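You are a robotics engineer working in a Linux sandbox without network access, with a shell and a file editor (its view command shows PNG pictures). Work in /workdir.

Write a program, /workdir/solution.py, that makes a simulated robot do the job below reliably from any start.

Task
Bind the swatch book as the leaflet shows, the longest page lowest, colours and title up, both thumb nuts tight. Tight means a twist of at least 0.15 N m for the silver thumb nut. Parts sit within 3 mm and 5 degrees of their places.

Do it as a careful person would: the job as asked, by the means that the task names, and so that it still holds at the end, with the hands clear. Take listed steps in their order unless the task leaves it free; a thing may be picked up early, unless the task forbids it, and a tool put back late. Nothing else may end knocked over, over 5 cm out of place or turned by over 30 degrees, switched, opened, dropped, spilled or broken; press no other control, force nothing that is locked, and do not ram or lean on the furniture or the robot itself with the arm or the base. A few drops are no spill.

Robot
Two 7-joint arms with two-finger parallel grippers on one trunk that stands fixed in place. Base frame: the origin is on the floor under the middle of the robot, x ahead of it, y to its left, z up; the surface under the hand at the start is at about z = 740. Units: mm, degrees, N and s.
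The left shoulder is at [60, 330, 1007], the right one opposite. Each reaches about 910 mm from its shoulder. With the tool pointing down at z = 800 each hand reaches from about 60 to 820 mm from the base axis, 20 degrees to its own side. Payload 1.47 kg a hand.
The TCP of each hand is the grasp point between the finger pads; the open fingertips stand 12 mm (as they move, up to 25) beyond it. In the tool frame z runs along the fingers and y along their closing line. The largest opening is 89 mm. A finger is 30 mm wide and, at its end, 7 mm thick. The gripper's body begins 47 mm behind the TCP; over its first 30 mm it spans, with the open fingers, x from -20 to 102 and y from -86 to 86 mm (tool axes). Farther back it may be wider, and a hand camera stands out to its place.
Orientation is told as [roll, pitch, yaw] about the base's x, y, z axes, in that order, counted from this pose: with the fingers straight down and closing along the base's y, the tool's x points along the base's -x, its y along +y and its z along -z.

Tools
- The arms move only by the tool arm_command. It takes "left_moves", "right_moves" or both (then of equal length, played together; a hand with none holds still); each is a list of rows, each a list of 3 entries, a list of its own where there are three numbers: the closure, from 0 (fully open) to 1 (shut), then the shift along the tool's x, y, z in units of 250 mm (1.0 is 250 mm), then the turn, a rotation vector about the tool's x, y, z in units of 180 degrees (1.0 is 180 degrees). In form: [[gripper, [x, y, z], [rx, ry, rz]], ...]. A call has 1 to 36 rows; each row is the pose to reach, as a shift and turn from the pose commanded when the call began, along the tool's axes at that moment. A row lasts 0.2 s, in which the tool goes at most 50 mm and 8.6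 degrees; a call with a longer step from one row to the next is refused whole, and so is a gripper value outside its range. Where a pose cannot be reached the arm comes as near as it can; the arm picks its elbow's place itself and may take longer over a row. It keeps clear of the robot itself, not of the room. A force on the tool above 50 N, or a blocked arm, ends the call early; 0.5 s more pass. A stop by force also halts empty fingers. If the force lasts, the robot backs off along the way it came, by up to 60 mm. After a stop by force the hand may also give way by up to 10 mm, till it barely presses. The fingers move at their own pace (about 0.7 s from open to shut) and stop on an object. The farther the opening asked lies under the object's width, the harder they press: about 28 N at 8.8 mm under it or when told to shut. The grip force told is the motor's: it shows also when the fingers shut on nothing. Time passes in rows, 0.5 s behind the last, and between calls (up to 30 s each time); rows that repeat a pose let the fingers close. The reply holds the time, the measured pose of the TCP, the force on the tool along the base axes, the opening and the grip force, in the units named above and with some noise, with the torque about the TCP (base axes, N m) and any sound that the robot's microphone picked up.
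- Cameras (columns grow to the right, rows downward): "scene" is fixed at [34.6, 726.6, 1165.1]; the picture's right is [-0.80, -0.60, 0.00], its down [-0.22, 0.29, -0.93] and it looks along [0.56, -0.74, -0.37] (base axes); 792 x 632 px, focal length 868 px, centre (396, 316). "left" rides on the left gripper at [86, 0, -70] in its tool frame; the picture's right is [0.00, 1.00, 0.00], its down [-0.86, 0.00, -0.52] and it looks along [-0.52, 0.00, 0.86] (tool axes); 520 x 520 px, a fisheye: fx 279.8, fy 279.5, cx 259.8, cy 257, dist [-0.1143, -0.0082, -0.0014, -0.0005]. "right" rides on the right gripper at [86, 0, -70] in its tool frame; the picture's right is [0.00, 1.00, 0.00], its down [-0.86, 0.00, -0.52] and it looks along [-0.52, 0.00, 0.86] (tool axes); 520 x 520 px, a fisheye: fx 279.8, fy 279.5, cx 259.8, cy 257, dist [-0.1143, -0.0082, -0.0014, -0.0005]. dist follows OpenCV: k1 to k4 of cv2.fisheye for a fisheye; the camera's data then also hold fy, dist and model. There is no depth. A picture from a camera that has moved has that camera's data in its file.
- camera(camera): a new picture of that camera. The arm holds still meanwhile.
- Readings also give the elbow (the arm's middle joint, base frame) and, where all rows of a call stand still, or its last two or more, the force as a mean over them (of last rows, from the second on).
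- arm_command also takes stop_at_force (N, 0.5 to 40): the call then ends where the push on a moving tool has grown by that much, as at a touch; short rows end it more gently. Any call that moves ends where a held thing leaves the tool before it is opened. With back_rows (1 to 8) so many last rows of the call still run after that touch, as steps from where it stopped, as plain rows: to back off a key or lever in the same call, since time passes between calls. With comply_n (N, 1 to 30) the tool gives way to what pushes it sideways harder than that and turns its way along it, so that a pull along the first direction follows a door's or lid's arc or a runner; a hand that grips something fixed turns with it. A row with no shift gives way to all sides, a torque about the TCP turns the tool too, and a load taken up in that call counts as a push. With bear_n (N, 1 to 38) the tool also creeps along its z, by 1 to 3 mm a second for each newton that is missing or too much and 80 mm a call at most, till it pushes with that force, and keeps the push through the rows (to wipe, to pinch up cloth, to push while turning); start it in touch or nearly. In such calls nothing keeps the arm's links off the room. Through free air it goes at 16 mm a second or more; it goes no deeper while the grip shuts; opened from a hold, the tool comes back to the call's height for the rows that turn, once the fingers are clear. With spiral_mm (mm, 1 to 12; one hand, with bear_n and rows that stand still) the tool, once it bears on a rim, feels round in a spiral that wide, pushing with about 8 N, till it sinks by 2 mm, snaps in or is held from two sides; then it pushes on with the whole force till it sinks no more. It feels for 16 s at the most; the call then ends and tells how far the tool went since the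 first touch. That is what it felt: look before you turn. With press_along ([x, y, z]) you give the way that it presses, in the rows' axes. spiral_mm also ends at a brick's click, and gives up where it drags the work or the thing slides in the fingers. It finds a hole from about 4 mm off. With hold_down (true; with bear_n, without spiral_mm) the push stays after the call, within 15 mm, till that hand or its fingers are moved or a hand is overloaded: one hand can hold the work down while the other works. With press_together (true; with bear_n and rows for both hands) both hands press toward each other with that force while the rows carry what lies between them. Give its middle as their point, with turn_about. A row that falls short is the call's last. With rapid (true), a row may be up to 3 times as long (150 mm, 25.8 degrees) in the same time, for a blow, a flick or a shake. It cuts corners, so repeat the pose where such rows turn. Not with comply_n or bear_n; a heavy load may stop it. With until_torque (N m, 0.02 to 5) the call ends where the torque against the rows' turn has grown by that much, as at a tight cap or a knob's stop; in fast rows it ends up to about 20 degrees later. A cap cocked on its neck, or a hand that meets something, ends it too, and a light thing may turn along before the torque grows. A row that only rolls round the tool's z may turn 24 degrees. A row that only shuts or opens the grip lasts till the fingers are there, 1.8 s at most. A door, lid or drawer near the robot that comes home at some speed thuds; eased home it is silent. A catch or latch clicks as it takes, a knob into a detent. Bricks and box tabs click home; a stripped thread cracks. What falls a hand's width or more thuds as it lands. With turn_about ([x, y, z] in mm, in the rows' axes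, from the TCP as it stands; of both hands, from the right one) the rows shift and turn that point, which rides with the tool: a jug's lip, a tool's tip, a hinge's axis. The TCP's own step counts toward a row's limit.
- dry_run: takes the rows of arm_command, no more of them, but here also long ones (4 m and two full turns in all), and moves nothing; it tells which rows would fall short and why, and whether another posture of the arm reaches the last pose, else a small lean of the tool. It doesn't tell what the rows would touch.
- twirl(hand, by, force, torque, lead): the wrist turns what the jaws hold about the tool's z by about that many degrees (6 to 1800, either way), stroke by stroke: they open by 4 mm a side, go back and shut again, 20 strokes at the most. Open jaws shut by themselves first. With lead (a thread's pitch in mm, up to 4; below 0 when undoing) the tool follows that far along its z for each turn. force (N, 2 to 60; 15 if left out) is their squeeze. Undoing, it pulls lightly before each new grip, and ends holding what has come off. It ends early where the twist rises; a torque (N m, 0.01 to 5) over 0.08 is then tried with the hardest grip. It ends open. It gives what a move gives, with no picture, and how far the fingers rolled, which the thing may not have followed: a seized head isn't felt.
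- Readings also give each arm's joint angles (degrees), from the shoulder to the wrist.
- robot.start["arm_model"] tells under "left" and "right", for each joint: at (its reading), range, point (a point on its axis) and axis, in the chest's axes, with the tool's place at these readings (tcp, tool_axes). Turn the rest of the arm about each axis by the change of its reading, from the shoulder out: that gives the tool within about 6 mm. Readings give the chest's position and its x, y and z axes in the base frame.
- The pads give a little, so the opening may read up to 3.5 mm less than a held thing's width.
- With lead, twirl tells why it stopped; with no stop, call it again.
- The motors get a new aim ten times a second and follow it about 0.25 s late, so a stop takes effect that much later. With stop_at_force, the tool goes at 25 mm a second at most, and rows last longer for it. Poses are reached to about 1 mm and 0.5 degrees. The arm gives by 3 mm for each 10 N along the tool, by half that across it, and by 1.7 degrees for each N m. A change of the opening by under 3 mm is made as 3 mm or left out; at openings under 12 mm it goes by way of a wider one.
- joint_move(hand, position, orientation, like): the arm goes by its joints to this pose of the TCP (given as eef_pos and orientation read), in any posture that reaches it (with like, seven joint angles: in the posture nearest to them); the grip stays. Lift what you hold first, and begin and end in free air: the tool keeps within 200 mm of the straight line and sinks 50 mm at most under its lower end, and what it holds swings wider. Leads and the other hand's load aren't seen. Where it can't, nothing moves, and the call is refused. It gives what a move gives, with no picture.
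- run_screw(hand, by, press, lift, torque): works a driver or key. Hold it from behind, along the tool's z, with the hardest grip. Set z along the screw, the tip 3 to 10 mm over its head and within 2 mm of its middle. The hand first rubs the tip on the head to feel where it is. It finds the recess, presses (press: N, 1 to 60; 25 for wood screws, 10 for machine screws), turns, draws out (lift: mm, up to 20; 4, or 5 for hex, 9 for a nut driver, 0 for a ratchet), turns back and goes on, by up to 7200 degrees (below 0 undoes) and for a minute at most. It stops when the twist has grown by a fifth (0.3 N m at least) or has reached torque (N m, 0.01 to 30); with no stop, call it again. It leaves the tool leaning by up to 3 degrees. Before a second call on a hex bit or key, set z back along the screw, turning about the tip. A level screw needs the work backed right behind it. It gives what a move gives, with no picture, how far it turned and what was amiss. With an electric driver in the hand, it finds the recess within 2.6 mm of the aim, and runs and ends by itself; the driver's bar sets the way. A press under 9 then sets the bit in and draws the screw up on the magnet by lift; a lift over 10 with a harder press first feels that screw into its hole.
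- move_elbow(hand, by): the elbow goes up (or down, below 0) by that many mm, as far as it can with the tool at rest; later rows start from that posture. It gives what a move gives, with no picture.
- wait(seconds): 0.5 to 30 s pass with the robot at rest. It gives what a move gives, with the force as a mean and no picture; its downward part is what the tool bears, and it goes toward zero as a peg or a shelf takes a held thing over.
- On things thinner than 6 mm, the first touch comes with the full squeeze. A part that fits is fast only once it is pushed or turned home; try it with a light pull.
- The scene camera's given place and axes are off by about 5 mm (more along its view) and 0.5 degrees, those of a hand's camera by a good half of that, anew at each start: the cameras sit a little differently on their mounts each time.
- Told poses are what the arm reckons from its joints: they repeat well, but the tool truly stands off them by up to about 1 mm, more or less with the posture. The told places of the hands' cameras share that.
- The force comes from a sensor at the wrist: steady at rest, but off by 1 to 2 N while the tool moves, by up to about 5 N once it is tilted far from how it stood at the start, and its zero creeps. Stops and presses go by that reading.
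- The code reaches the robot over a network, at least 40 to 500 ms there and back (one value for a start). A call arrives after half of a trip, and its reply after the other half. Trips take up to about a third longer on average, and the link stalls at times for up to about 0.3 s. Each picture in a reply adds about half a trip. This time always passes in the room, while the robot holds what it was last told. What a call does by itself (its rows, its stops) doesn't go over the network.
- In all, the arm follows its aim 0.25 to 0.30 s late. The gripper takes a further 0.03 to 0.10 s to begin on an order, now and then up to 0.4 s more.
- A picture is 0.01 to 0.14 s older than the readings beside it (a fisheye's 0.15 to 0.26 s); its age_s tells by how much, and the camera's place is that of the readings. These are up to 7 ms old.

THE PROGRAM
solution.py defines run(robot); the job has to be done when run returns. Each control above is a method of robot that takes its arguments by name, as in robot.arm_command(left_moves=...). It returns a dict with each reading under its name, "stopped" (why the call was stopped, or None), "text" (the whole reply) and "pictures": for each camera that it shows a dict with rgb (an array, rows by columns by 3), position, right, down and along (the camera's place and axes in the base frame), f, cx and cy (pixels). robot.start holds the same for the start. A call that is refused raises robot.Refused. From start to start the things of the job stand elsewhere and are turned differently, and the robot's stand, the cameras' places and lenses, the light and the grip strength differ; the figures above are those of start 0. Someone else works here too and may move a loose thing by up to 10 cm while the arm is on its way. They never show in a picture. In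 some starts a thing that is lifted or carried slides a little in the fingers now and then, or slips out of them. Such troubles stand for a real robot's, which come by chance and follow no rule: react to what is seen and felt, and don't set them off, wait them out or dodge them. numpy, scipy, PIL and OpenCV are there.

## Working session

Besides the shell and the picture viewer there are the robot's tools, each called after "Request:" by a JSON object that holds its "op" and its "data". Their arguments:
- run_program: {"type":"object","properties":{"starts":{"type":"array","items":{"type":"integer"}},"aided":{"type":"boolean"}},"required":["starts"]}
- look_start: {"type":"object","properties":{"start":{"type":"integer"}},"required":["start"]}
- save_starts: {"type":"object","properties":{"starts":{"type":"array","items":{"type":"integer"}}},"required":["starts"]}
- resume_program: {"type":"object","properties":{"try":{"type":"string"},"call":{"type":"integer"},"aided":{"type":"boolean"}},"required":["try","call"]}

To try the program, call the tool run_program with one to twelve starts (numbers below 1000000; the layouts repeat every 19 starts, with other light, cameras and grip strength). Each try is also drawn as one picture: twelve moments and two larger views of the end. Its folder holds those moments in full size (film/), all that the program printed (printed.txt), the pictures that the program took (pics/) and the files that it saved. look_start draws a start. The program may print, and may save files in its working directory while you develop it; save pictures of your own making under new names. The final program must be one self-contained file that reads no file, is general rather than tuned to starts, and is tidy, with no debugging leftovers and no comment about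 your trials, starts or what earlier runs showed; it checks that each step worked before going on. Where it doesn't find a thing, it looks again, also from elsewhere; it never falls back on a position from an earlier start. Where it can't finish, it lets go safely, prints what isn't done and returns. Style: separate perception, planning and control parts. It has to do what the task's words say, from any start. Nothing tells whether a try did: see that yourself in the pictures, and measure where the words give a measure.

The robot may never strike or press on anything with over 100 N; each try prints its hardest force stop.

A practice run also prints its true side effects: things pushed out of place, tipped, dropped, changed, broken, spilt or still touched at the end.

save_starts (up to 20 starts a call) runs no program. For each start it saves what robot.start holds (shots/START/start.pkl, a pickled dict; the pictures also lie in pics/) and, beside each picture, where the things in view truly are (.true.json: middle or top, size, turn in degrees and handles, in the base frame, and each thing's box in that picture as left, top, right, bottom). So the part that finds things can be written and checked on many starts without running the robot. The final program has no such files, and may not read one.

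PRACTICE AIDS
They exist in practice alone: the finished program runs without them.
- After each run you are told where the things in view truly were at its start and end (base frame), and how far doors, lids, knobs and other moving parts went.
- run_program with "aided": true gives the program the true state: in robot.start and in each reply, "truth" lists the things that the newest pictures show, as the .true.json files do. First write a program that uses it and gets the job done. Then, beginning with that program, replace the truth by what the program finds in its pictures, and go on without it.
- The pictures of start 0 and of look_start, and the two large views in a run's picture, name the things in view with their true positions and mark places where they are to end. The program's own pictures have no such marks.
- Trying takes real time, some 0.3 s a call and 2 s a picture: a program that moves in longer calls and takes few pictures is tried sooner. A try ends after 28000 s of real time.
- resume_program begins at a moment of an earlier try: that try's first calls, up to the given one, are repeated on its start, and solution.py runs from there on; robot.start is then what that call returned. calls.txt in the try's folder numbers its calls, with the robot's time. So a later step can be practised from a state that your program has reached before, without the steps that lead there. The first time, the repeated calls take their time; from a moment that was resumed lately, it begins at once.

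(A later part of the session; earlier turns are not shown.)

```bash
cd /workdir/dev && wc -l p*.py && cat build.sh && grep -n "^def \|^class \|^    def " p2_planning.py p3_control.py
```

```text
  183 p0_geometry.py
  587 p1_perception.py
  377 p2_planning.py
  718 p3_control.py
 1865 total
#!/bin/bash
# build.sh [final | extra dev files]
cd /workdir/dev
if [ "$1" = final ]; then cat p0_geometry.py p1_perception.py p2_planning.py p3_control.py > ../solution.py
else cat p0_geometry.py p1_perception.py p2_planning.py p3_control.py wrap.py "$@" > ../solution.py; fi
python -m py_compile ../solution.py && wc -l ../solution.py
p2_planning.py:14:def seat(leaf):
p2_planning.py:20:def nut_seat(post):
p2_planning.py:25:def post_top(post):
p2_planning.py:29:def is_seated(leaf, pose, book):
p2_planning.py:35:class Bench:
p2_planning.py:46:    def book(self):
p2_planning.py:50:    def top(self):
p2_planning.py:54:    def leaflet(self):
p2_planning.py:58:    def put(self, part, pose):
p2_planning.py:66:    def known_nuts(self):
p2_planning.py:69:    def stack(self, book):
p2_planning.py:72:    def on_rails(self, leaf):
p2_planning.py:76:    def landmarks(self):
p2_planning.py:81:    def obstacles(self, without=None):
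p2_planning.py:93:class Load:
p2_planning.py:100:    def cant(self):
p2_planning.py:105:    def square(self):
p2_planning.py:109:    def boxes(self, tool):
p2_planning.py:114:def lowest_point(boxes):
p2_planning.py:118:def clearance(boxes, obstacles):
p2_planning.py:123:def lean_of(tool):
p2_planning.py:127:def yaw_of(tool):
p2_planning.py:131:def upright_tool(point, yaw):
p2_planning.py:135:def pinch(part, depth, yaw=0.0, along=0.0):
p2_planning.py:140:def opening_for(part, tool):
p2_planning.py:145:def finger_sink(part, tool):
p2_planning.py:152:class Reach:
p2_planning.py:155:    def __init__(self, shoulder, side):
p2_planning.py:158:    def stretch(self, tool):
p2_planning.py:164:    def bearing(self, point):
p2_planning.py:167:    def winding(self, tool):
p2_planning.py:171:    def strain(self, tool):
p2_planning.py:176:    def wound(self, point, winding):
p2_planning.py:179:    def leaned(self, tool, about=None, axis=None):
p2_planning.py:190:    def viewpoint(self, point, rise, winding):
p2_planning.py:196:def path(start, target, yaw_change, step):
p2_planning.py:205:def nut_grips(pose):
p2_planning.py:218:def plate_grips(plate, pose):
p2_planning.py:227:def alike(grip, other):
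p2_planning.py:231:def plan_grip(reach, bench, part, pose):
p2_planning.py:244:def fingertips_at(reach, point, yaw, lean=np.eye(3)):
p2_planning.py:250:def plan_shove(reach, leaf, pose):
p2_planning.py:258:def plan_drag(reach, bench, leaf, pose):
p2_planning.py:262:    def crowding(shift):
p2_planning.py:271:def plan_look(bench, tool):
p2_planning.py:278:def plan_way_inward(bench, tool, load):
p2_planning.py:289:def free_spots(bench, part, without):
p2_planning.py:299:def book_in_reach(reaches, book, slack):
p2_planning.py:306:def plan_work_place(reaches, bench):
p2_planning.py:313:def plan_rest(reaches, bench, load):
p2_planning.py:323:    def cost(spot):
p2_planning.py:331:def plan_release(reach, bench, load, spot):
p2_planning.py:341:    def cost(turned):
p2_planning.py:349:def plan_sighting(book, held, ahead):
p2_planning.py:356:def plan_laying(reach, book, leaf, held, rise):
p2_planning.py:362:def plan_nut_carry(reach, held, foot):
p2_planning.py:368:def plan_stroke(reach, book, post, height):
p2_planning.py:373:def plan_hold(reach, book):
p3_control.py:7:class Setback(Exception):
p3_control.py:11:class Dropped(Setback):
p3_control.py:12:    def __init__(self, part, pose):
p3_control.py:17:class BookMoved(Setback):
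p3_control.py:18:    def __init__(self):
p3_control.py:22:class Arm:
p3_control.py:25:    def __init__(self, robot, hand, bench):
p3_control.py:34:    def note(self, reply):
p3_control.py:42:    def play(self, poses, **options):
p3_control.py:55:    def path_to(self, target, step):
p3_control.py:65:    def error(self, target):
p3_control.py:68:    def boxes(self, tool):
p3_control.py:71:    def move(self, target, step=40.0):
p3_control.py:84:    def settle(self, target):
p3_control.py:93:    def feel(self, shift, force=3.5, step=1.5):
p3_control.py:99:    def lowest(self, tool):
p3_control.py:102:    def raised(self, tool, z):
p3_control.py:106:    def carry_z(self):
p3_control.py:109:    def rise(self):
p3_control.py:113:    def travel(self, target):
p3_control.py:125:    def arrive(self, target):
p3_control.py:132:    def set_jaws(self, opening):
p3_control.py:136:    def holds(self, part):
p3_control.py:139:    def check_load(self):
p3_control.py:144:    def take(self, part, pose, grip):
p3_control.py:165:    def touch(self, tool):
p3_control.py:172:    def press(self, poses, force, **options):
p3_control.py:176:    def shove(self, tool, shift):
p3_control.py:182:    def drag(self, tool, shift):
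p3_control.py:186:    def let_go(self):
p3_control.py:194:    def put_down(self, tool):
p3_control.py:200:    def look(self):
p3_control.py:205:    def look_from(self, tool):
p3_control.py:212:    def park(self):
p3_control.py:218:    def straighten(self):
p3_control.py:232:class Scout:
p3_control.py:235:    def __init__(self, arms, bench):
p3_control.py:239:    def engage(self, arm):
p3_control.py:246:    def arms_from(self, point):
p3_control.py:249:    def nearest_arm(self, point):
p3_control.py:252:    def overviews(self, attempt):
p3_control.py:261:    def survey(self):
p3_control.py:282:    def calibrate(self, arm):
p3_control.py:297:    def look_over(self, arm, plate, aside=0):
p3_control.py:304:    def search(self, arm, plate):
p3_control.py:315:    def locate(self, arm, plate, asides=(0,), views=None):
p3_control.py:326:    def locate_leaf(self, arm, leaf):
p3_control.py:334:    def fit_book(self, arm, view, guess, leaves=()):
p3_control.py:345:    def locate_book(self, arm):
p3_control.py:355:    def sees_seated(self, arm, leaf):
p3_control.py:361:    def sight_load(arm):
p3_control.py:372:    def sight_book(self, arm, views):
p3_control.py:380:    def book_for(self, arm):
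p3_control.py:384:    def examine_nut(self, arm, near):
p3_control.py:395:    def find_nuts(self, count):
p3_control.py:412:    def nut_height(self, view, post):
p3_control.py:427:class Binder:
p3_control.py:428:    def __init__(self, robot):
p3_control.py:437:    def bind(self):
p3_control.py:447:    def attempt(self, name, step):
p3_control.py:462:    def note(self, when, trouble):
p3_control.py:469:    def recover(self):
p3_control.py:478:    def withdraw(self, arm):
p3_control.py:482:    def clear_hands(self):
p3_control.py:487:    def prepare(self):
p3_control.py:495:    def pick(self, arm, part, pose):
p3_control.py:507:    def place(self, arm, spot):
p3_control.py:514:    def lay_aside(self, arm, taker=None):
p3_control.py:519:    def move_book(self, target):
p3_control.py:527:    def fetch_book(self):
p3_control.py:542:    def return_book(self):
p3_control.py:550:    def thread(self, leaf):
p3_control.py:569:    def fetch_leaf(self, arm, leaf, pose):
p3_control.py:585:    def bring_leaf(self, arm):
p3_control.py:596:    def lower_leaf(self, arm, leaf):
p3_control.py:610:    def fasten(self, post):
p3_control.py:636:    def fetch_nut(self, arm, needed):
p3_control.py:653:    def gauge_nut(self, arm, post):
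p3_control.py:663:    def start_nut(self, arm, holder, post):
p3_control.py:680:    def probe_post(self, arm, post):
p3_control.py:695:    def hold_book(self, arm):
p3_control.py:700:    def run_down(self, arm, post, height):
p3_control.py:717:def run(robot):
```

```bash
cd /workdir/dev && cat p0_geometry.py p2_planning.py
```

```text
"""Binds a swatch book: four pages and a cover go over the posts of the back, then two thumb nuts.

Units are mm, degrees and N. A part's frame has its origin in the middle of its top face and z up;
a plate's x runs along its length and its y towards the spine.
"""
from collections import Counter
from dataclasses import dataclass, field
from itertools import dropwhile, product, takewhile

import cv2
import numpy as np
from scipy.ndimage import gaussian_filter1d
from scipy.spatial.transform import Rotation

# ======================================================================================
# Geometry
# ======================================================================================

X, Y, Z = np.eye(3)
DOWN = np.diag([-1.0, 1.0, -1.0])  # the tool's axes with the fingers straight down, at no yaw


def unit(v):
    return v / np.maximum(np.linalg.norm(v, axis=-1, keepdims=True), 1e-9)


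def turn(axis, degrees):
    return Rotation.from_rotvec(np.asarray(axis, float) * degrees, degrees=True).as_matrix()


def heading(v):
    return float(np.degrees(np.arctan2(v[1], v[0])))


def wrapped(degrees):
    return (degrees + 180.0) % 360.0 - 180.0


def angle_between(a, b):
    return float(np.degrees(np.arctan2(np.linalg.norm(np.cross(a, b)), a @ b)))


def shortest_turn(a, b):
    """The smallest rotation that takes direction a to direction b."""
    return turn(unit(np.cross(a, b)), angle_between(a, b))


class Pose:
    """A rigid placement. `a @ b` composes two poses; `a @ points` places points."""

    def __init__(self, R=np.eye(3), t=(0.0, 0.0, 0.0)):
        self.R, self.t = np.array(R, float), np.array(t, float)

    def __matmul__(self, other):
        if isinstance(other, Pose):
            return Pose(self.R @ other.R, self.R @ other.t + self.t)
        return np.asarray(other, float) @ self.R.T + self.t

    def inv(self):
        return Pose(self.R.T, -self.R.T @ self.t)

    def moved(self, shift):
        return Pose(self.R, self.t + shift)

    def at_height(self, z):
        return Pose(self.R, [self.t[0], self.t[1], z])

    def nudged(self, step):
        """Shifted by step[:3] and turned by the rotation vector step[3:6], both in its own frame."""
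        return self @ Pose(turn(step[3:6], 1.0), step[:3])

    def turned(self, R, about):
        return Pose(R @ self.R, about + R @ (self.t - about))

    def levelled(self):
        return Pose(turn(Z, self.yaw), self.t)

    @property
    def yaw(self):
        return heading(self.R[:, 0])

    @property
    def tilt(self):
        return angle_between(self.R[:, 2], Z)


@dataclass
class Box:
    pose: Pose
    low: tuple
    high: tuple

    def hides(self, eye, points):
        """Which of the points lie behind this box, seen from the eye."""
        to_box = self.pose.inv()
        start, way = to_box @ eye, (points - eye) @ self.pose.R
        way = np.where(np.abs(way) < 1e-9, 1e-9, way)
        a, b = (np.array(self.low) - start) / way, (np.array(self.high) - start) / way
        enter, leave = np.minimum(a, b).max(-1), np.maximum(a, b).min(-1)
        return (enter < leave) & (leave > 0) & (enter < 1)

    def distance(self, points):
        """How far points are from the box; for those inside it, below 0, how far they are from its top."""
        local = self.pose.inv() @ points
        outside = np.linalg.norm(local - np.clip(local, self.low, self.high), axis=-1)
        return np.where(outside > 0, outside, local[..., 2] - self.high[2])

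    def points(self):
        return self.pose @ list(product(*np.linspace(self.low, self.high, 4).T))


# ======================================================================================
# The parts and the gripper
# ======================================================================================

@dataclass(frozen=True)
class Part:
    name: str
    look: str
    width: float
    thickness: float
    length: float = 150.0
    corner: float = 4.0
    spine: float = 13.0

    def holes(self):
        """The middles of the two holes (of the two posts, for the back) in the top face."""
        y = self.width / 2 - self.spine
        return np.array([[-POST_SPAN / 2, y, 0.0], [POST_SPAN / 2, y, 0.0]])

    def middle(self, pose):
        return pose @ (-self.thickness / 2 * Z)

    def box(self, pose, margin=0.0, below=0.0):
        half = np.array([self.length, self.width]) / 2 + margin
        return Box(pose, (*-half, -self.thickness - below), (*half, 0.0))


BOARD = Part("project board", "board", 300.0, 8.0, length=720.0, corner=1.0)
BACK = Part("book back", "wood", 71.0, 6.0, length=156.0, corner=5.0, spine=15.0)
PAGES = [Part("blue page", "blue", 59.0, 3.0), Part("teal page", "teal", 51.0, 3.0),
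         Part("orange page", "orange", 43.0, 3.0), Part("pink page", "pink", 35.0, 3.0)]
COVER = Part("cover", "black", 27.0, 4.0)
LEAVES = PAGES + [COVER]
NUT = Part("thumb nut", "light", 24.0, 14.0, length=24.0)
POST_SPAN, POST_HEIGHT, POST_RADIUS, HOLE_RADIUS = 100.0, 25.0, 3.0, 3.7
NUT_DISC, NUT_CHAMFER, NUT_PITCH = 9.0, 1.0, 1.0  # a nut is a knurled disc on a narrower boss
BOSS_RADIUS, BORE_RADIUS = 7.0, 3.1
POST_TIP = 3.0  # the unthreaded end of a post, which a nut slips over
RAIL_HEIGHT, RAIL_SPAN = 11.0, 90.0
TABLE_Z = 740.0
BOARD_Z = TABLE_Z + BOARD.thickness

MAX_OPENING = 88.8


def lying(part, pose):
    """The pose of a part that lies flat on the board there."""
    return pose.levelled().at_height(BOARD_Z + part.thickness)


def finger_reach(opening):
    """How far the fingertips stand beyond the TCP; they swing on 55 mm links."""
    sideways = 35.5 - (MAX_OPENING - opening) / 2
    return float(np.sqrt(55.0 ** 2 - sideways ** 2)) - 30.2


def hand_boxes(tool, opening):
    """A gripper with its camera."""
    return gripper_boxes(tool, opening) + [Box(tool, (60, -22, -100), (105, 22, -66))]


def gripper_boxes(tool, opening):
    """Body, fingers and links of a gripper as boxes."""
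    half, tip = opening / 2, finger_reach(opening)
    boxes = [Box(tool, (-40, -60, -260), (45, 60, -52))]
    for side in (-1, 1):
        for x, y, z in (((-16.5, 16.5), (half - 1, half + 9), (tip - 18, tip + 1)),
                        ((-17, 17), (half - 1, half + 15), (tip - 45, tip - 18)),
                        ((-22, 22), (half - 3, half + 50), (-55, tip - 45))):
            low, high = sorted((side * y[0], side * y[1]))
            boxes.append(Box(tool, (x[0], low, z[0]), (x[1], high, z[1])))
    return boxes


# ======================================================================================
# Planning
# ======================================================================================

MAX_STRETCH = 635.0
CARRY_Z = BOARD_Z + BACK.thickness + POST_HEIGHT + 12  # the lowest point of a hand or its load on the way
DROOP = 25.0  # so much lower may the end of a leaf hang once it has slid in the fingers
TWIRL_OPENING = NUT.width + 12
TWIRL_WINDING, TWIRL_STROKE = 315.0, 135.0  # keep the turning hand's camera away from the holding hand


def seat(leaf):
    """A bound leaf's pose in the frame of the back."""
    height = sum(layer.thickness for layer in LEAVES[:LEAVES.index(leaf) + 1])
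    return Pose(t=BACK.holes()[0] - leaf.holes()[0] + height * Z)


def nut_seat(post):
    """A tight nut's pose in the frame of the back."""
    return Pose(t=BACK.holes()[post] + (seat(COVER).t[2] + NUT.thickness) * Z)


def post_top(post):
    return BACK.holes()[post] + POST_HEIGHT * Z


def is_seated(leaf, pose, book):
    off = book.inv() @ (pose @ leaf.holes()) - seat(leaf) @ leaf.holes()
    return (np.abs(off) < (2.0, 2.0, 4.0)).all() and angle_between(pose.R[:, 2], book.R[:, 2]) < 4


@dataclass
class Bench:
    """What is known of the things on the table."""
    board: Pose = field(default_factory=lambda: Pose(turn(Z, -90), (560, 0, BOARD_Z)))
    plates: dict = field(default_factory=dict)
    rails: dict = field(default_factory=dict)
    nuts: list = field(default_factory=list)
    bound: list = field(default_factory=list)
    fastened: list = field(default_factory=list)
    failed_grips: list = field(default_factory=list)

    @property
    def book(self):
        return self.plates[BACK]

    @property
    def top(self):
        return ([BACK] + self.bound)[-1]

    @property
    def leaflet(self):
        """A box round wherever the leaflet may lean on its stand behind the board."""
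        return Box(self.board @ Pose(turn(X, -32), (0, BOARD.width / 2 + 13, -BOARD.thickness)), (-300, 0, 0), (300, 300, 330))

    def put(self, part, pose):
        """Notes where a part has left the hand."""
        if part is NUT:
            self.nuts.append(pose)
        else:
            self.plates[part] = pose
            self.plates.update({leaf: self.book @ seat(leaf) for leaf in self.bound})

    def known_nuts(self):
        return [NUT.middle(nut) for nut in self.nuts + [self.book @ nut_seat(post) for post in self.fastened]]

    def stack(self, book):
        return [leaf.box(book @ seat(leaf), 1.0, seat(leaf).t[2]) for leaf in self.bound]

    def on_rails(self, leaf):
        offsets = [rails.inv() @ self.plates[leaf] for rails in self.rails.values()]
        return any(np.linalg.norm(off.t[:2]) < leaf.width / 4 and abs(off.yaw) < 8 and off.tilt < 4 for off in offsets)

    def landmarks(self):
        """Boxes round all that is known to stand out in a picture of the board."""
        corners = product((-BOARD.length / 2, BOARD.length / 2), (-BOARD.width / 2, BOARD.width / 2), [0.0])
        return self.obstacles() + [Box(self.board @ Pose(t=corner), (-4, -4, -4), (4, 4, 8)) for corner in corners]

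    def obstacles(self, without=None):
        """Boxes round everything but the part that has the pose `without`."""
        boxes = [self.leaflet] + [NUT.box(nut) for nut in self.nuts if nut is not without]
        boxes += [plate.box(pose) for plate, pose in self.plates.items() if pose is not without and plate not in self.bound]
        if self.book is not without:
            boxes += self.stack(self.book) + [NUT.box(self.book @ nut_seat(post)) for post in (0, 1)]
        for (leaf, pose), x in product(self.rails.items(), (-RAIL_SPAN / 2, RAIL_SPAN / 2)):
            boxes.append(Box(pose, (x - 5, -leaf.width / 2, -RAIL_HEIGHT), (x + 5, leaf.width / 2, 0)))
        return boxes


@dataclass
class Load:
    """A part in the jaws: its pose in the tool's frame, and the pose that it was taken from."""
    part: Part
    held: Pose
    origin: Pose

    @property
    def cant(self):
        """How far the part is from square to the fingers."""
        return angle_between(self.held.R[:, 2], -Z)

    @property
    def square(self):
        """Whether a leaf sits so that it can be laid over the posts."""
        return self.cant < 7 and abs(self.held.t[0]) < 30

    def boxes(self, tool):
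        """The part and the hand that holds it."""
        return hand_boxes(tool, self.part.width) + [self.part.box(tool @ self.held)]


def lowest_point(boxes):
    return min(box.points()[:, 2].min() for box in boxes)


def clearance(boxes, obstacles):
    points = np.vstack([box.points() for box in boxes])
    return min(float(obstacle.distance(points).min()) for obstacle in obstacles)


def lean_of(tool):
    return shortest_turn(-Z, tool.R[:, 2])


def yaw_of(tool):
    return heading((lean_of(tool).T @ tool.R @ DOWN)[:, 0])


def upright_tool(point, yaw):
    return Pose(turn(Z, yaw) @ DOWN, point)


def pinch(part, depth, yaw=0.0, along=0.0):
    """The tool in a part's frame, shut on its width with the fingertips `depth` under its top."""
    return upright_tool((along, 0.0, finger_reach(part.width) - depth), yaw)


def opening_for(part, tool):
    """How far the jaws open to take a part: less where the fingertips have to land close beside it."""
    return part.width + (16.0 if part not in LEAVES and abs(tool.R[2, 1]) < 0.12 else 8.0)


def finger_sink(part, tool):
    """How far the lower fingertip sinks as the jaws shut on a part."""
    opening = opening_for(part, tool)
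    rise = abs(tool.R[2, 1]) * (opening - part.width) / 2
    return max(finger_reach(part.width) - finger_reach(opening) + 0.4 - rise, 0.0)


class Reach:
    """Where one arm can go. `side` is 1 for the left arm and -1 for the right one."""

    def __init__(self, shoulder, side):
        self.shoulder, self.side = shoulder, side

    def stretch(self, tool):
        """The distance that upper arm and forearm have to span."""
        axis = tool.R[:, 2]
        span = self.shoulder - (tool.t - 247.0 * axis)
        return float(np.hypot(span @ axis, np.linalg.norm(np.cross(span, axis)) - 76.0))

    def bearing(self, point):
        return heading(point - self.shoulder)

    def winding(self, tool):
        """How far the wrist is wound from its stop, 0 to 360, with the elbow up."""
        return self.side * (yaw_of(tool) - self.bearing(tool.t)) % 360

    def strain(self, tool):
        """A cost that grows as the wrist nears its stop."""
        winding = self.winding(tool)
        return abs(winding - 110) / 60 + 2 * max(abs(winding - 180) - 150, 0)

    def wound(self, point, winding):
        return upright_tool(point, self.bearing(point) + self.side * winding)

    def leaned(self, tool, about=None, axis=None):
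        """The tool, leaned about a point no more than it takes to be in reach, and that lean."""
        about = tool.t if about is None else about
        outward = unit(np.cross(tool.t - self.shoulder, Z))
        axis = outward if axis is None else axis * np.sign(axis @ outward)
        for lean in range(46):
            leaned = tool.turned(turn(axis, lean), about)
            if self.stretch(leaned) <= MAX_STRETCH:
                break
        return leaned, lean

    def viewpoint(self, point, rise, winding):
        """The tool pose from which the camera looks down on a point from about `rise` + 70 mm up."""
        tool = self.wound(point + rise * Z, winding)
        return self.leaned(tool.moved(tool.R[:, 0] * 0.3 * (rise - 110) * (rise > 110)), point)[0]


def path(start, target, yaw_change, step):
    """Poses from one tool pose to another, at most `step` mm and 8 degrees apart."""
    leans = [Rotation.from_matrix(lean_of(tool)).as_rotvec(degrees=True) for tool in (start, target)]
    angle = np.hypot(yaw_change, np.linalg.norm(leans[1] - leans[0])) * 1.05
    count = int(np.ceil(max(np.linalg.norm(target.t - start.t) / step, angle / 8.0, 1)))
    return [Pose(turn(leans[0] + share * (leans[1] - leans[0]), 1.0) @ turn(Z, yaw_of(start) + share * yaw_change) @ DOWN,
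                 start.t + share * (target.t - start.t)) for share in np.arange(1, count + 1) / count]


def nut_grips(pose):
    """The ways to pinch a nut's disc, each with its cost. A tilted nut is best taken by its two sides that still stand
    upright. If it lies on its side or its face, the hand leans the same way and takes it with the fingers' lower corners."""
    disc = pose @ (-NUT_DISC / 2 * Z)
    lean, aside = (np.interp(pose.tilt, (60, 90, 180), values) for values in ((0, 30, 30), (0, 4, 11)))
    if 6 < pose.tilt < 170:
        ways = product([heading(pose.R[:, 2])], (0, 180), (0, -30, 30, -60, 60))
    else:
        ways = product(range(0, 360, 15), [180], [0])
    return [(Pose(turn(Z, way + askew) @ turn(Y, lean), disc) @ pinch(NUT, 5.0, yaw, along - aside), 25.0 * (bool(askew) + bool(along)))
            for (way, yaw, askew), along in product(ways, [0] if lean else (0, -9, 9))]


def plate_grips(plate, pose):
    """The ways to pinch a plate's long edges, each with its cost. Where the fingertips have no room beside a leaf,
    the hand may roll or go to one of its ends."""
    frame = pose if pose.tilt > 2.5 else pose.levelled()
    ends, rolls = ((-75, -62, 62, 75), (0, -10, 10, -20, 20)) if plate in LEAVES else ((), [0])
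    return [(frame @ Pose(turn(X, roll)) @ pinch(plate, 6.0, yaw, along), abs(along) / 5 + 15 * (along in ends))
            for yaw, along, roll in product((0, 180), (0, -18, 18, *ends), rolls)]


def alike(grip, other):
    return np.linalg.norm(grip.t - other.t) < 10 and abs(grip.R[:, 1] @ other.R[:, 1]) > 0.9


def plan_grip(reach, bench, part, pose):
    """The best tool pose at which to shut the jaws on a part."""
    obstacles, plans = bench.obstacles(without=pose) + [BOARD.box(bench.board)] * (part in LEAVES), []
    for tool, cost in nut_grips(pose) if part is NUT else plate_grips(part, pose):
        tool = reach.leaned(tool, part.middle(pose), None if part is NUT else tool.R[:, 0])[0]
        slant = abs(tool.R[:, 1] @ pose.R[:, 2])
        tool = tool @ Pose(t=slant * part.width / 2 * abs(tool.R[:, 2] @ pose.R[:, 2]) * Z)
        room = clearance(hand_boxes(tool, opening_for(part, tool)), obstacles)
        cost += 24 * slant + 2 * max(10 - room, 0) + 5 * max(-room, 0) + reach.strain(tool)
        plans.append((cost + 40 * sum(alike(tool, failed) for failed in bench.failed_grips), tool))
    return min(plans, key=lambda plan: plan[0])[1]


def fingertips_at(reach, point, yaw, lean=np.eye(3)):
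    """The tool pose that has the shut fingertips at a point, with their width along a yaw."""
    tools = [upright_tool(point + finger_reach(0) * Z, yaw + half_turn).turned(lean, point) for half_turn in (0, 180)]
    return reach.leaned(min(tools, key=reach.strain), point)[0]


def plan_shove(reach, leaf, pose):
    """The fingertips behind a steep leaf's upper edge, and the shift that pushes it off what it leans on."""
    upward = np.sign(pose.R[2, 1]) * pose.R[:, 1]
    way = -unit(upward * (1, 1, 0))
    tool = fingertips_at(reach, pose.t + leaf.width / 2 * upward - 13 * way, pose.yaw, turn(np.cross(Z, way), 20))
    return tool, (leaf.width / 2 + 8) * way


def plan_drag(reach, bench, leaf, pose):
    """The fingertips on a leaf's face, and the shift that draws it towards more room on the board."""
    points, obstacles = grid(pose.levelled().at_height(BOARD_Z), leaf.length, leaf.width, 4.0), bench.obstacles(without=pose)

    def crowding(shift):
        room = np.min([box.distance(points + shift) for box in obstacles], axis=0)
        overhang = BOARD.box(bench.board).distance(points + shift)
        return np.mean(20 - room.clip(0, 20) + 2 * overhang) + np.linalg.norm(shift) / 200

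    shifts = np.vstack([length * circle(24) for length in (15, 30, 45)])
    return fingertips_at(reach, pose.t + 20 * pose.R[:, 2] * (1, 1, 0), pose.yaw), min(shifts, key=crowding)


def plan_look(bench, tool):
    """A tool pose to look from, drawn back till the open hand is clear of the leaflet."""
    while clearance(hand_boxes(tool, MAX_OPENING), [bench.leaflet]) < 5:
        tool = tool.moved(-5 * bench.board.R[:, 1])
    return tool


def plan_way_inward(bench, tool, load):
    """Tool poses that take a load from the board's rim, where it could fall off the table, low over the board
    and inwards as far as there is room."""
    place, inner = (bench.board.inv() @ tool.t)[:2], np.array([BOARD.length, BOARD.width]) / 2 - 40
    shift = bench.board.R[:, :2] @ (np.clip(place, -inner, inner) - place)
    low = tool.moved(max(BOARD_Z + 5 - lowest_point(load.boxes(tool)), 3) * Z)
    obstacles = bench.obstacles(without=load.origin)
    way = list(takewhile(lambda step: clearance(load.boxes(step), obstacles) > 5, path(low, low.moved(shift), 0.0, 5.0)))
    return [low, way[-1]] if len(way) > 2 else []


def free_spots(bench, part, without):
    """Level poses on the board with room for the part and the fingers round it."""
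    obstacles, half = bench.obstacles(without), np.array([part.length, part.width]) / 2 + (25 if part is NUT else 4)
    spots = [bench.board @ Pose(t=(x, y, part.thickness)) for x, y in
             product(np.arange(-320, 321, 10), np.arange(-140, 141, 10)) if abs(y) + half[1] < BOARD.width / 2]
    margin = 30.0 if part is NUT else 10.0
    return [spot for spot in spots if clearance([part.box(spot)], obstacles) > margin
            and min(part.box(spot).distance(box.points()).min() for box in obstacles) > margin]


def book_in_reach(reaches, book, slack):
    """Whether each arm could turn the nut on its side, and lay a leaf with little lean, with the book `slack` mm nearer."""
    book = book.moved(-slack * X)
    return all(reach.stretch(book @ nut_seat(post) @ pinch(NUT, -5.0)) <= MAX_STRETCH
               and reach.leaned(book @ seat(COVER) @ pinch(COVER, -10.0))[1] <= 5 for post, reach in enumerate(reaches))


def plan_work_place(reaches, bench):
    """The nearest free place at which both arms can work on the book, or None."""
    spots = [Pose(bench.book.R, spot.t) for spot in free_spots(bench, BACK, bench.book)]
    spots = [spot for spot in spots if book_in_reach(reaches, spot, -5)]
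    return min(spots, key=lambda spot: np.linalg.norm(spot.t - bench.book.t), default=None)


def plan_rest(reaches, bench, load):
    """Where the first of these arms can put its load down so that each can take it again with upright fingers."""
    part, origin = load.part, load.origin
    if part is NUT:
        spots = free_spots(bench, NUT, origin)
    else:
        taken = [pose.t for plate, pose in bench.plates.items() if plate is not part and plate not in bench.bound]
        spots = [rails.moved(part.thickness * Z) for rails in bench.rails.values()
                 if part is not BACK and all(np.linalg.norm(rails.t - other) > 55 for other in taken)]

    def cost(spot):
        stretches = [reach.stretch(spot @ pinch(part, -40.0)) for reach in reaches]
        cramped = max(420 - stretches[0], 0) if load.cant > 55 else 0
        return 20 * max(max(stretches) + 15 - MAX_STRETCH, 0) + 3 * cramped + np.linalg.norm(spot.t - origin.t)

    return min(spots, key=cost, default=origin.levelled())


def plan_release(reach, bench, load, spot):
    """The tool pose that puts a load on a spot. A canted one is turned so far that it falls level, or as far
    as the hand can lean: the camera mustn't meet the board."""
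    part = load.part
    tool, middle = spot @ load.held.inv(), part.middle(spot)
    lean = min(load.cant, max(load.cant - 22, 30), 63 if tool.R[2, 0] > 0 else 30)
    tool = tool.turned(turn(unit(np.cross(tool.R[:, 2], -Z)), load.cant - lean), middle)
    tool = tool.moved(max(BOARD_Z - lowest_point(hand_boxes(tool, part.width)), 0) * Z)
    obstacles = bench.obstacles(without=load.origin)

    def cost(turned):
        room = clearance(hand_boxes(turned, part.width + 9), obstacles)
        return abs(reach.winding(turned) - 180) / 10 + max(reach.stretch(turned) - MAX_STRETCH, 0) + 3 * max(5 - room, 0)

    yaws = range(0, 360, 20) if part is NUT else [0]
    return reach.leaned(min((tool.turned(turn(Z, yaw), middle) for yaw in yaws), key=cost), middle)[0]


def plan_sighting(book, held, ahead):
    """An upright tool pose with the held leaf beside its place, so that the back's edges show."""
    toward_camera = np.sign(book.R[:, 0] @ (book @ held.inv()).R[:, 0])
    tool = book @ Pose(t=(-12 * toward_camera, ahead, 0)) @ held.inv()
    return upright_tool(tool.t, yaw_of(tool)).at_height(BOARD_Z)


def plan_laying(reach, book, leaf, held, rise):
    """The tool pose that has the held leaf's holes so far above their seat."""
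    place = book @ seat(leaf).moved(rise * Z)
    return reach.leaned(place @ held.inv(), place @ leaf.holes().mean(0), place.R[:, 0])[0]


def plan_nut_carry(reach, held, foot):
    """The tool pose, wound up for a stroke, that has the foot of the held nut at a point."""
    tool = reach.wound(foot, TWIRL_WINDING)
    return tool.moved(foot - tool @ held @ (-NUT.thickness * Z))


def plan_stroke(reach, book, post, height):
    """The tool pose, wound up for a stroke, at a nut that stands so high above its seat."""
    return reach.wound(book @ nut_seat(post) @ pinch(NUT, 9.5 - height).t, TWIRL_WINDING)


def plan_hold(reach, book):
    """The shut fingers, leaned away from the other hand, on the front steps at their end of the book."""
    lean = turn(Y, -32 * reach.side)
    tip = np.array([-52.0 * reach.side, -20.0, seat(PAGES[2]).t[2] + 4])
    return book @ upright_tool(tip + finger_reach(0) * Z, -90).turned(lean, tip)
```

```bash
cd /workdir/dev && sed -n 1,425p p3_control.py
```

```text
# ======================================================================================
# Control: one arm
# ======================================================================================

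class Setback(Exception):
    """A step didn't work; it may be tried again after a new look."""


class Dropped(Setback):
    def __init__(self, part, pose):
        super().__init__(f"the {part.name} slipped out of the fingers")
        self.part, self.pose = part, lying(part, pose)


class BookMoved(Setback):
    def __init__(self):
        super().__init__("the book isn't where it was")


class Arm:
    """An arm with its gripper and its camera."""

    def __init__(self, robot, hand, bench):
        self.robot, self.hand, self.bench = robot, hand, bench
        side = 1 if hand == "left" else -1
        self.reach = Reach(np.array(robot.start["chest position"]) + robot.start["arm_model"][hand]["point"][0], side)
        self.correction, self.gains = Pose(), np.ones(3, np.float32)
        self.opening = MAX_OPENING
        self.load = None
        self.note(robot.start)

    def note(self, reply):
        """Takes in the readings of a reply, and returns why its call was stopped."""
        angles = reply[f"{self.hand}_orientation"]
        self.tool = Pose(Rotation.from_euler("xyz", angles, degrees=True).as_matrix() @ DOWN, reply[f"{self.hand}_eef_pos"])
        self.width, self.joints = reply[f"{self.hand}_width"], reply[f"{self.hand}_joint angles"]
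        self.force = np.array(reply[f"{self.hand}_force"], float)
        return reply["stopped"]

    def play(self, poses, **options):
        """Passes through tool poses; returns why it stopped early, if it did."""
        closure, start = 1 - self.opening / MAX_OPENING, self.tool
        for first in range(0, len(poses), 20):
            steps = [start.inv() @ pose for pose in poses[first:first + 20]]
            rows = [[closure, (step.t / 250).tolist(), (Rotation.from_matrix(step.R).as_rotvec() / np.pi).tolist()]
                    for step in steps]
            stopped = self.note(self.robot.arm_command(**{f"{self.hand}_moves": rows}, **options))
            if stopped:
                return stopped
            start = start @ steps[-1]
        return None

    def path_to(self, target, step):
        """The way to a pose on which the wrist doesn't run into its stop."""
        reach = self.reach
        roughly = (reach.side * (reach.winding(target) - 180 - self.joints[6])
                   + reach.bearing(target.t) - reach.bearing(self.tool.t))
        change = wrapped(yaw_of(target) - yaw_of(self.tool))
        if abs(change) > 10:
            change += 360 * round((roughly - change) / 360)
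        return path(self.tool, target, change, step)

    def error(self, target):
        return np.linalg.norm(target.t - self.tool.t), np.degrees(Rotation.from_matrix(target.R.T @ self.tool.R).magnitude())

    def boxes(self, tool):
        return self.load.boxes(tool) if self.load else hand_boxes(tool, self.width)

    def move(self, target, step=40.0):
        blocked = [clearance(self.boxes(tool), [self.bench.leaflet]) <= 0 for tool in self.path_to(target, step)]
        if blocked[-1] or any(dropwhile(bool, blocked)):
            raise Setback(f"the leaflet is in the {self.hand} hand's way")
        for _ in range(2):
            stopped = self.play(self.path_to(target, step))
            self.check_load()
            if stopped:
                raise Setback(f"the {self.hand} arm was {stopped}")
            if max(self.error(target)) < 5:
                return
        raise Setback(f"the {self.hand} arm fell short")

    def settle(self, target):
        """The arm goes in steps of about 1 mm and half a degree; this finds the step nearest to a pose."""
        for _ in range(5):
            miss, yaw = target.t - self.tool.t, wrapped(yaw_of(target) - yaw_of(self.tool))
            if np.linalg.norm(miss[:2]) < 0.6 and abs(miss[2]) < 0.7 and abs(yaw) < 0.35:
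                break
            self.play([Pose(turn(Z, 0.7 * yaw * (abs(yaw) >= 0.35)) @ self.tool.R, self.tool.t + 0.7 * miss)])
        self.check_load()

    def feel(self, shift, force=3.5, step=1.5):
        """Shifts slowly; returns whether it touched something on the way."""
        stopped = self.play(path(self.tool, self.tool.moved(shift), 0.0, step), stop_at_force=force)
        self.check_load()
        return bool(stopped)

    def lowest(self, tool):
        return lowest_point(self.boxes(tool))

    def raised(self, tool, z):
        """A tool pose, lifted till nothing of the hand or its load is under a height."""
        return self.reach.leaned(tool.moved(max(z - self.lowest(tool), 0) * Z))[0]

    def carry_z(self):
        return CARRY_Z + DROOP * bool(self.load and self.load.part in LEAVES)

    def rise(self):
        if self.lowest(self.tool) < self.carry_z() - 3:
            self.move(self.raised(self.tool, self.carry_z()), 12.0)

    def travel(self, target):
        """Goes up, over and down to a pose."""
        self.rise()
        over = self.raised(target, self.carry_z())
        sag = max(self.carry_z() - 4 - min(map(self.lowest, self.path_to(over, 40.0))), 0)
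        if sag > 0:
            self.move(self.reach.leaned(self.tool.moved(sag * Z))[0])
            self.move(self.reach.leaned(over.moved(sag * Z))[0], 30.0)
        self.move(over, 30.0 if self.load else 45.0)
        if max(self.error(target)) > 2:
            self.move(target, 10.0)

    def arrive(self, target):
        """Travels to a pose at which the arm is to work, and sees that its shoulder has room to turn."""
        self.travel(target)
        if abs(self.joints[0]) > 110:
            self.straighten()
            self.travel(target)

    def set_jaws(self, opening):
        self.opening = float(np.clip(opening, 0, MAX_OPENING))
        self.play([self.tool])

    def holds(self, part):
        return abs(self.width - part.width) < 4.5

    def check_load(self):
        if self.load and not self.holds(self.load.part):
            load, self.load = self.load, None
            raise Dropped(load.part, self.tool @ load.held)

    def take(self, part, pose, grip):
        """Pinches a part from above. The fingertips sink as they shut, so the hand first feels how deep they can go."""
        if self.load:
            raise Setback(f"the {self.load.part.name} is still in the fingers")
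        opening = opening_for(part, grip)
        sink, approach = finger_sink(part, grip), grip @ Pose(t=-22 * Z)
        self.rise()
        self.set_jaws(opening)
        self.travel(approach)
        self.settle(approach)
        self.feel((22 + sink) * grip.R[:, 2])
        short = sink - (grip.inv() @ self.tool.t)[2]
        if short > (8.0 if part in LEAVES else 4.5) and self.lowest(self.tool) > BOARD_Z + 1:
            raise Setback(f"the fingers met something beside the {part.name}")
        self.play([self.tool.moved(-sink * grip.R[:, 2])])
        self.set_jaws(part.width - 10)
        if not self.holds(part):
            self.set_jaws(max(opening, self.width + 6))
            raise Setback(f"the fingers didn't shut on the {part.name}")
        self.load = Load(part, self.tool.inv() @ pose, pose)

    def touch(self, tool):
        """Brings the shut fingers down at a pose, till they touch or are 15 mm under it."""
        self.rise()
        self.set_jaws(0)
        self.arrive(tool.moved(15 * Z))
        return self.feel(-30 * Z)

    def press(self, poses, force, **options):
        """Passes through tool poses while pushing down."""
        self.play(poses, bear_n=force, press_along=(-Z @ self.tool.R).tolist(), **options)

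    def shove(self, tool, shift):
        if self.touch(tool):
            self.play([self.tool.moved(Z)])
        self.feel(shift)
        self.play([self.tool.moved(-8 * unit(shift))])

    def drag(self, tool, shift):
        if self.touch(tool):
            self.press([self.tool] * 4 + path(self.tool, self.tool.moved(shift), 0.0, 3.0), 4.0)

    def let_go(self):
        """Opens the jaws a little and draws the hand out; returns where the part was."""
        load, self.load = self.load, None
        self.set_jaws(load.part.width + 9)
        pose = self.tool @ load.held
        self.rise()
        return pose

    def put_down(self, tool):
        """Lowers the load till it or the fingers touch down, and lets go."""
        self.travel(tool.moved(20 * Z))
        self.feel(-35 * Z)
        return self.let_go()

    def look(self):
        self.play([self.tool])
        picture = self.robot.camera(camera=self.hand)["pictures"][self.hand]
        return View(picture, self.correction, self.gains, self.tool, [self.bench.leaflet, *gripper_boxes(self.tool, self.width)])

    def look_from(self, tool):
        self.rise()
        if not self.load:
            self.opening = MAX_OPENING
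        self.travel(plan_look(self.bench, tool))
        return self.look()

    def park(self):
        home = self.reach.wound(self.reach.shoulder + (430, 170 * self.reach.side, -50), 110)
        if self.error(home)[0] > 20:
            self.rise()
            self.move(home)

    def straighten(self):
        """Brings the arm, high over the table, into a posture with the elbow up."""
        tool = self.reach.wound(self.reach.shoulder + (450, -100 * self.reach.side, -40), 150)
        self.rise()
        if self.tool.t[2] < tool.t[2] - 50:
            self.play(self.path_to(self.reach.leaned(self.tool.at_height(tool.t[2] - 50))[0], 40.0))
        self.note(self.robot.joint_move(hand=self.hand, position=tool.t.tolist(), orientation=[0.0, 0.0, wrapped(yaw_of(tool))],
                                        like=[12.0, 5.0, 0.0, 110.0, 0.0, 65.0, -30.0]))


# ======================================================================================
# Control: looking
# ======================================================================================

class Scout:
    """Carries the hand cameras about and keeps the model of the bench up to date."""

    def __init__(self, arms, bench):
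        self.arms, self.bench = arms, bench
        self.book_heights = {}

    def engage(self, arm):
        """Clears the other arm out of this one's way."""
        for other in self.arms:
            if other is not arm:
                other.park()
        return arm

    def arms_from(self, point):
        return sorted(self.arms, key=lambda arm: np.linalg.norm(arm.reach.shoulder - point))

    def nearest_arm(self, point):
        return self.engage(self.arms_from(point)[0])

    def overviews(self, attempt):
        """A picture of each half of the board, from another place at each attempt."""
        ahead, rise, winding = ((0, 230, 180), (-70, 200, 60), (60, 260, 150), (-90, 300, 300))[attempt % 4]
        views = {}
        for arm in sorted(self.arms, key=lambda arm: arm.reach.side * arm.tool.t[1]):  # first the one that is in the way
            point = self.bench.board @ (-190 * arm.reach.side, ahead, 0)
            views[arm] = arm.look_from(arm.reach.viewpoint(point, rise, winding))
        return [views[arm] for arm in self.arms]

    def survey(self):
        """Finds the board, the plates with the rails under them, and the nuts that are plain to see."""
        bench, board = self.bench, None
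        for attempt in range(5):
            views = self.overviews(attempt)
            board = board or search_board(views, bench.board)
            if board is None:
                continue
            bench.board = board
            for arm, view in zip(self.arms, views):
                arm.gains *= view.balance(board)
            for plate in [BACK] + LEAVES:
                fit = None if plate in bench.plates else search_plate(views, plate, board, (860, 440))
                if fit:
                    bench.plates[plate] = fit.pose.levelled()
            if len(bench.plates) == len(LEAVES) + 1:
                bench.nuts = [Pose(t=point) for point in upright_nuts(views, board.moved(NUT.thickness * Z), (760, 340), 2)]
                bench.rails = {leaf: bench.plates[leaf].at_height(BOARD_Z + RAIL_HEIGHT) for leaf in LEAVES}
                return
        raise Setback("not found: " + ", ".join(plate.name for plate in [BACK] + LEAVES if plate not in bench.plates))

    def calibrate(self, arm):
        """Finds how the arm's camera sits on its mount, from several views of one page."""
        reach = self.engage(arm).reach
        page = min(PAGES, key=lambda page: abs(np.linalg.norm(self.bench.plates[page].t - reach.shoulder) - 450))
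        arm.correction = Pose()
        pose, _ = self.locate(arm, page)
        views = []
        for rise, winding, lean in ((150, 110, 0), (65, 45, 0), (60, 110, 22), (50, 180, -22), (65, 240, 0), (50, 300, 0)):
            tool = reach.wound(pose.t + rise * Z, winding)
            views.append(arm.look_from(reach.leaned(tool.turned(turn(tool.R[:, 1], lean), pose.t), pose.t)[0]))
        correction, pose, agreement = fit_camera_mount(views, page, pose)
        if agreement < 0.75:
            raise Setback(f"the views of the {page.name} don't agree")
        arm.correction, self.bench.plates[page] = correction, pose

    def look_over(self, arm, plate, aside=0):
        """A view from above the place where a plate is thought to be, with the camera at one of its ends."""
        pose, reach = self.bench.plates[plate].levelled(), arm.reach
        tools = [upright_tool(pose @ (0, aside, 60), pose.yaw + half_turn) for half_turn in (0, 180)]
        tool = min(tools, key=lambda tool: abs(reach.winding(tool) - 140))
        return self.engage(arm).look_from(reach.leaned(tool, tool.t - 60 * Z)[0])

    def search(self, arm, plate):
        """Looks for a plate that isn't where it was: first nearby, then all over the board."""
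        last, leaning = self.bench.plates[plate], plate in LEAVES and plate not in self.bench.bound
        view = arm.look_from(arm.reach.viewpoint(last.t, 190, 150))
        fit = search_plate([view], plate, last.levelled(), (420, 420), leaning)
        for attempt in range(4):
            fit = fit or search_plate(self.overviews(attempt), plate, self.bench.board, (900, 500), leaning)
        if fit is None:
            raise Setback(f"the {plate.name} wasn't found")
        return fit.pose

    def locate(self, arm, plate, asides=(0,), views=None):
        """The pose of a plate, and a view from close above that shows it."""
        for _ in range(4):
            guess, views = self.bench.plates[plate], views or [self.look_over(arm, plate, aside) for aside in asides]
            fit = best_plate_fit(views, plate, [guess] + leanings(guess) * (len(views) > 1))
            self.bench.plates[plate] = fit.pose if fit else self.search(arm, plate)
            if fit and np.linalg.norm((fit.pose.t - guess.t)[:2]) < 20:
                return fit.pose, views[-1]
            views = None
        raise Setback(f"the {plate.name} can't be made out")

    def locate_leaf(self, arm, leaf):
        """The pose of a loose leaf. Off the rails it may lean on something, which takes a view from either side."""
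        if self.bench.on_rails(leaf):
            self.locate(arm, leaf)
        if not self.bench.on_rails(leaf):
            self.locate(arm, leaf, (-40, 40))
        return self.bench.plates[leaf]

    def fit_book(self, arm, view, guess, leaves=()):
        """Notes where a view shows the back, near a guess and under the bound and other leaves; returns whether it does."""
        guess, leeway = lying(BACK, guess), 1.5
        if arm in self.book_heights:
            guess, leeway = guess.at_height(self.book_heights[arm]), 0.3
        fit = fit_plate([view], BACK, guess, (5, 5, leeway, 0.3, 0.3, 3), 3, [*self.bench.stack(guess), *leaves])
        if fit.sure:
            self.bench.put(BACK, fit.pose.levelled())
            self.book_heights.setdefault(arm, fit.pose.t[2])
        return fit.sure

    def locate_book(self, arm):
        """Finds the book by its topmost plate, or by its back if something lies on that plate; returns the view of it."""
        bench, top = self.bench, self.bench.top
        view = self.look_over(arm, top)
        if top is BACK or best_plate_fit([view], top, [bench.plates[top]]) or not self.fit_book(arm, view, bench.book):
            pose, view = self.locate(arm, top, views=[view])
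            bench.put(BACK, lying(BACK, pose if top is BACK else pose @ seat(top).inv()))
            self.fit_book(arm, view, bench.book)
        return view

    def sees_seated(self, arm, leaf):
        pose, view = self.locate(arm, leaf)
        self.fit_book(arm, view, pose @ seat(leaf).inv(), [leaf.box(pose)])
        return is_seated(leaf, pose, self.bench.book)

    @staticmethod
    def sight_load(arm):
        """Measures how the load sits in the hand; returns the view of it."""
        load, view = arm.load, arm.look()
        part, guess = load.part, view.tool @ load.held
        fit = fit_held_nut(view, guess) if part is NUT else fit_held_plate(view, part, guess)
        if fit is None:
            raise Setback(f"the {part.name} can't be made out in the fingers")
        load.held = view.tool.inv() @ fit.pose
        view.blockers.append(part.box(fit.pose, 2.0))
        return view

    def sight_book(self, arm, views):
        """Measures where the book lies in the views that measured the load, so that the camera's errors cancel."""
        guess = self.book_for(arm)
        fit = fit_plate(views, BACK, guess, (5, 5, 0.3, 0.1, 0.1, 3), 3, self.bench.stack(guess))
        if not fit.sure:
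            raise BookMoved()
        self.bench.put(BACK, fit.pose.levelled())

    def book_for(self, arm):
        """The book at the height at which this arm's camera sees it."""
        return self.bench.book.at_height(self.book_heights[arm])

    def examine_nut(self, arm, near):
        """The pose of the nut near a point, from two or three sides, or None."""
        views = []
        for rise, winding, back in ((100, 110, 50), (80, 40, 0), (80, 230, 0)):
            tool = arm.reach.viewpoint(near, rise, winding)
            views.append(arm.look_from(arm.reach.leaned(tool.moved(-back * tool.R[:, 0]), near)[0]))
            fit = best_nut_fit(views, near, self.bench.known_nuts()) if len(views) > 1 else None
            if fit and (len(views) == 3 or (fit.pose.tilt < 6 and fit.outline > 0.75)):
                return settled_nut(views, fit.pose)
        return None

    def find_nuts(self, count):
        """Looks over the board unless so many loose nuts are known, and further afield as long as none is."""
        bench = self.bench
        for attempt in range(1, 5):
            if len(bench.nuts) >= (count if attempt == 1 else 1):
                return
            views, size = self.overviews(attempt), (780, 340) if attempt < 3 else (1000, 400)
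            spots = upright_nuts(views, bench.board.moved(NUT.thickness * Z), size, 4)
            spots += small_things(views, bench.board.moved(5 * Z), size, bench.landmarks(), 3)
            if attempt == 2:
                spots += list(bench.book @ np.outer((-55, 0, 55), X) + 20 * Z)
            for point in spots:
                if len(bench.nuts) < count and all(np.linalg.norm((point - nut)[:2]) > 28 for nut in bench.known_nuts()):
                    bench.nuts += filter(None, [self.examine_nut(self.nearest_arm(point), point)])
        if not bench.nuts:
            raise Setback("no loose thumb nut was found")

    def nut_height(self, view, post):
        """How far the nut on a post stands above its seat; None if there is no nut on that post."""
        target = self.bench.book @ nut_seat(post)
        fits = [fit_nut([view], target.moved(z * Z), (0.5, 0.5, 3, 0.5, 0.5, 0.5)) for z in (0, 3, 6)]
        fit = max(fits, key=lambda fit: fit.outline)
        return fit.pose.t[2] - target.t[2] if fit.outline > 0.7 else None


# ======================================================================================
# The job
# ======================================================================================

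FULL_TWIST, LEAST_TWIST = 0.23, 0.17  # N m; a nut is tight from 0.15 on
```

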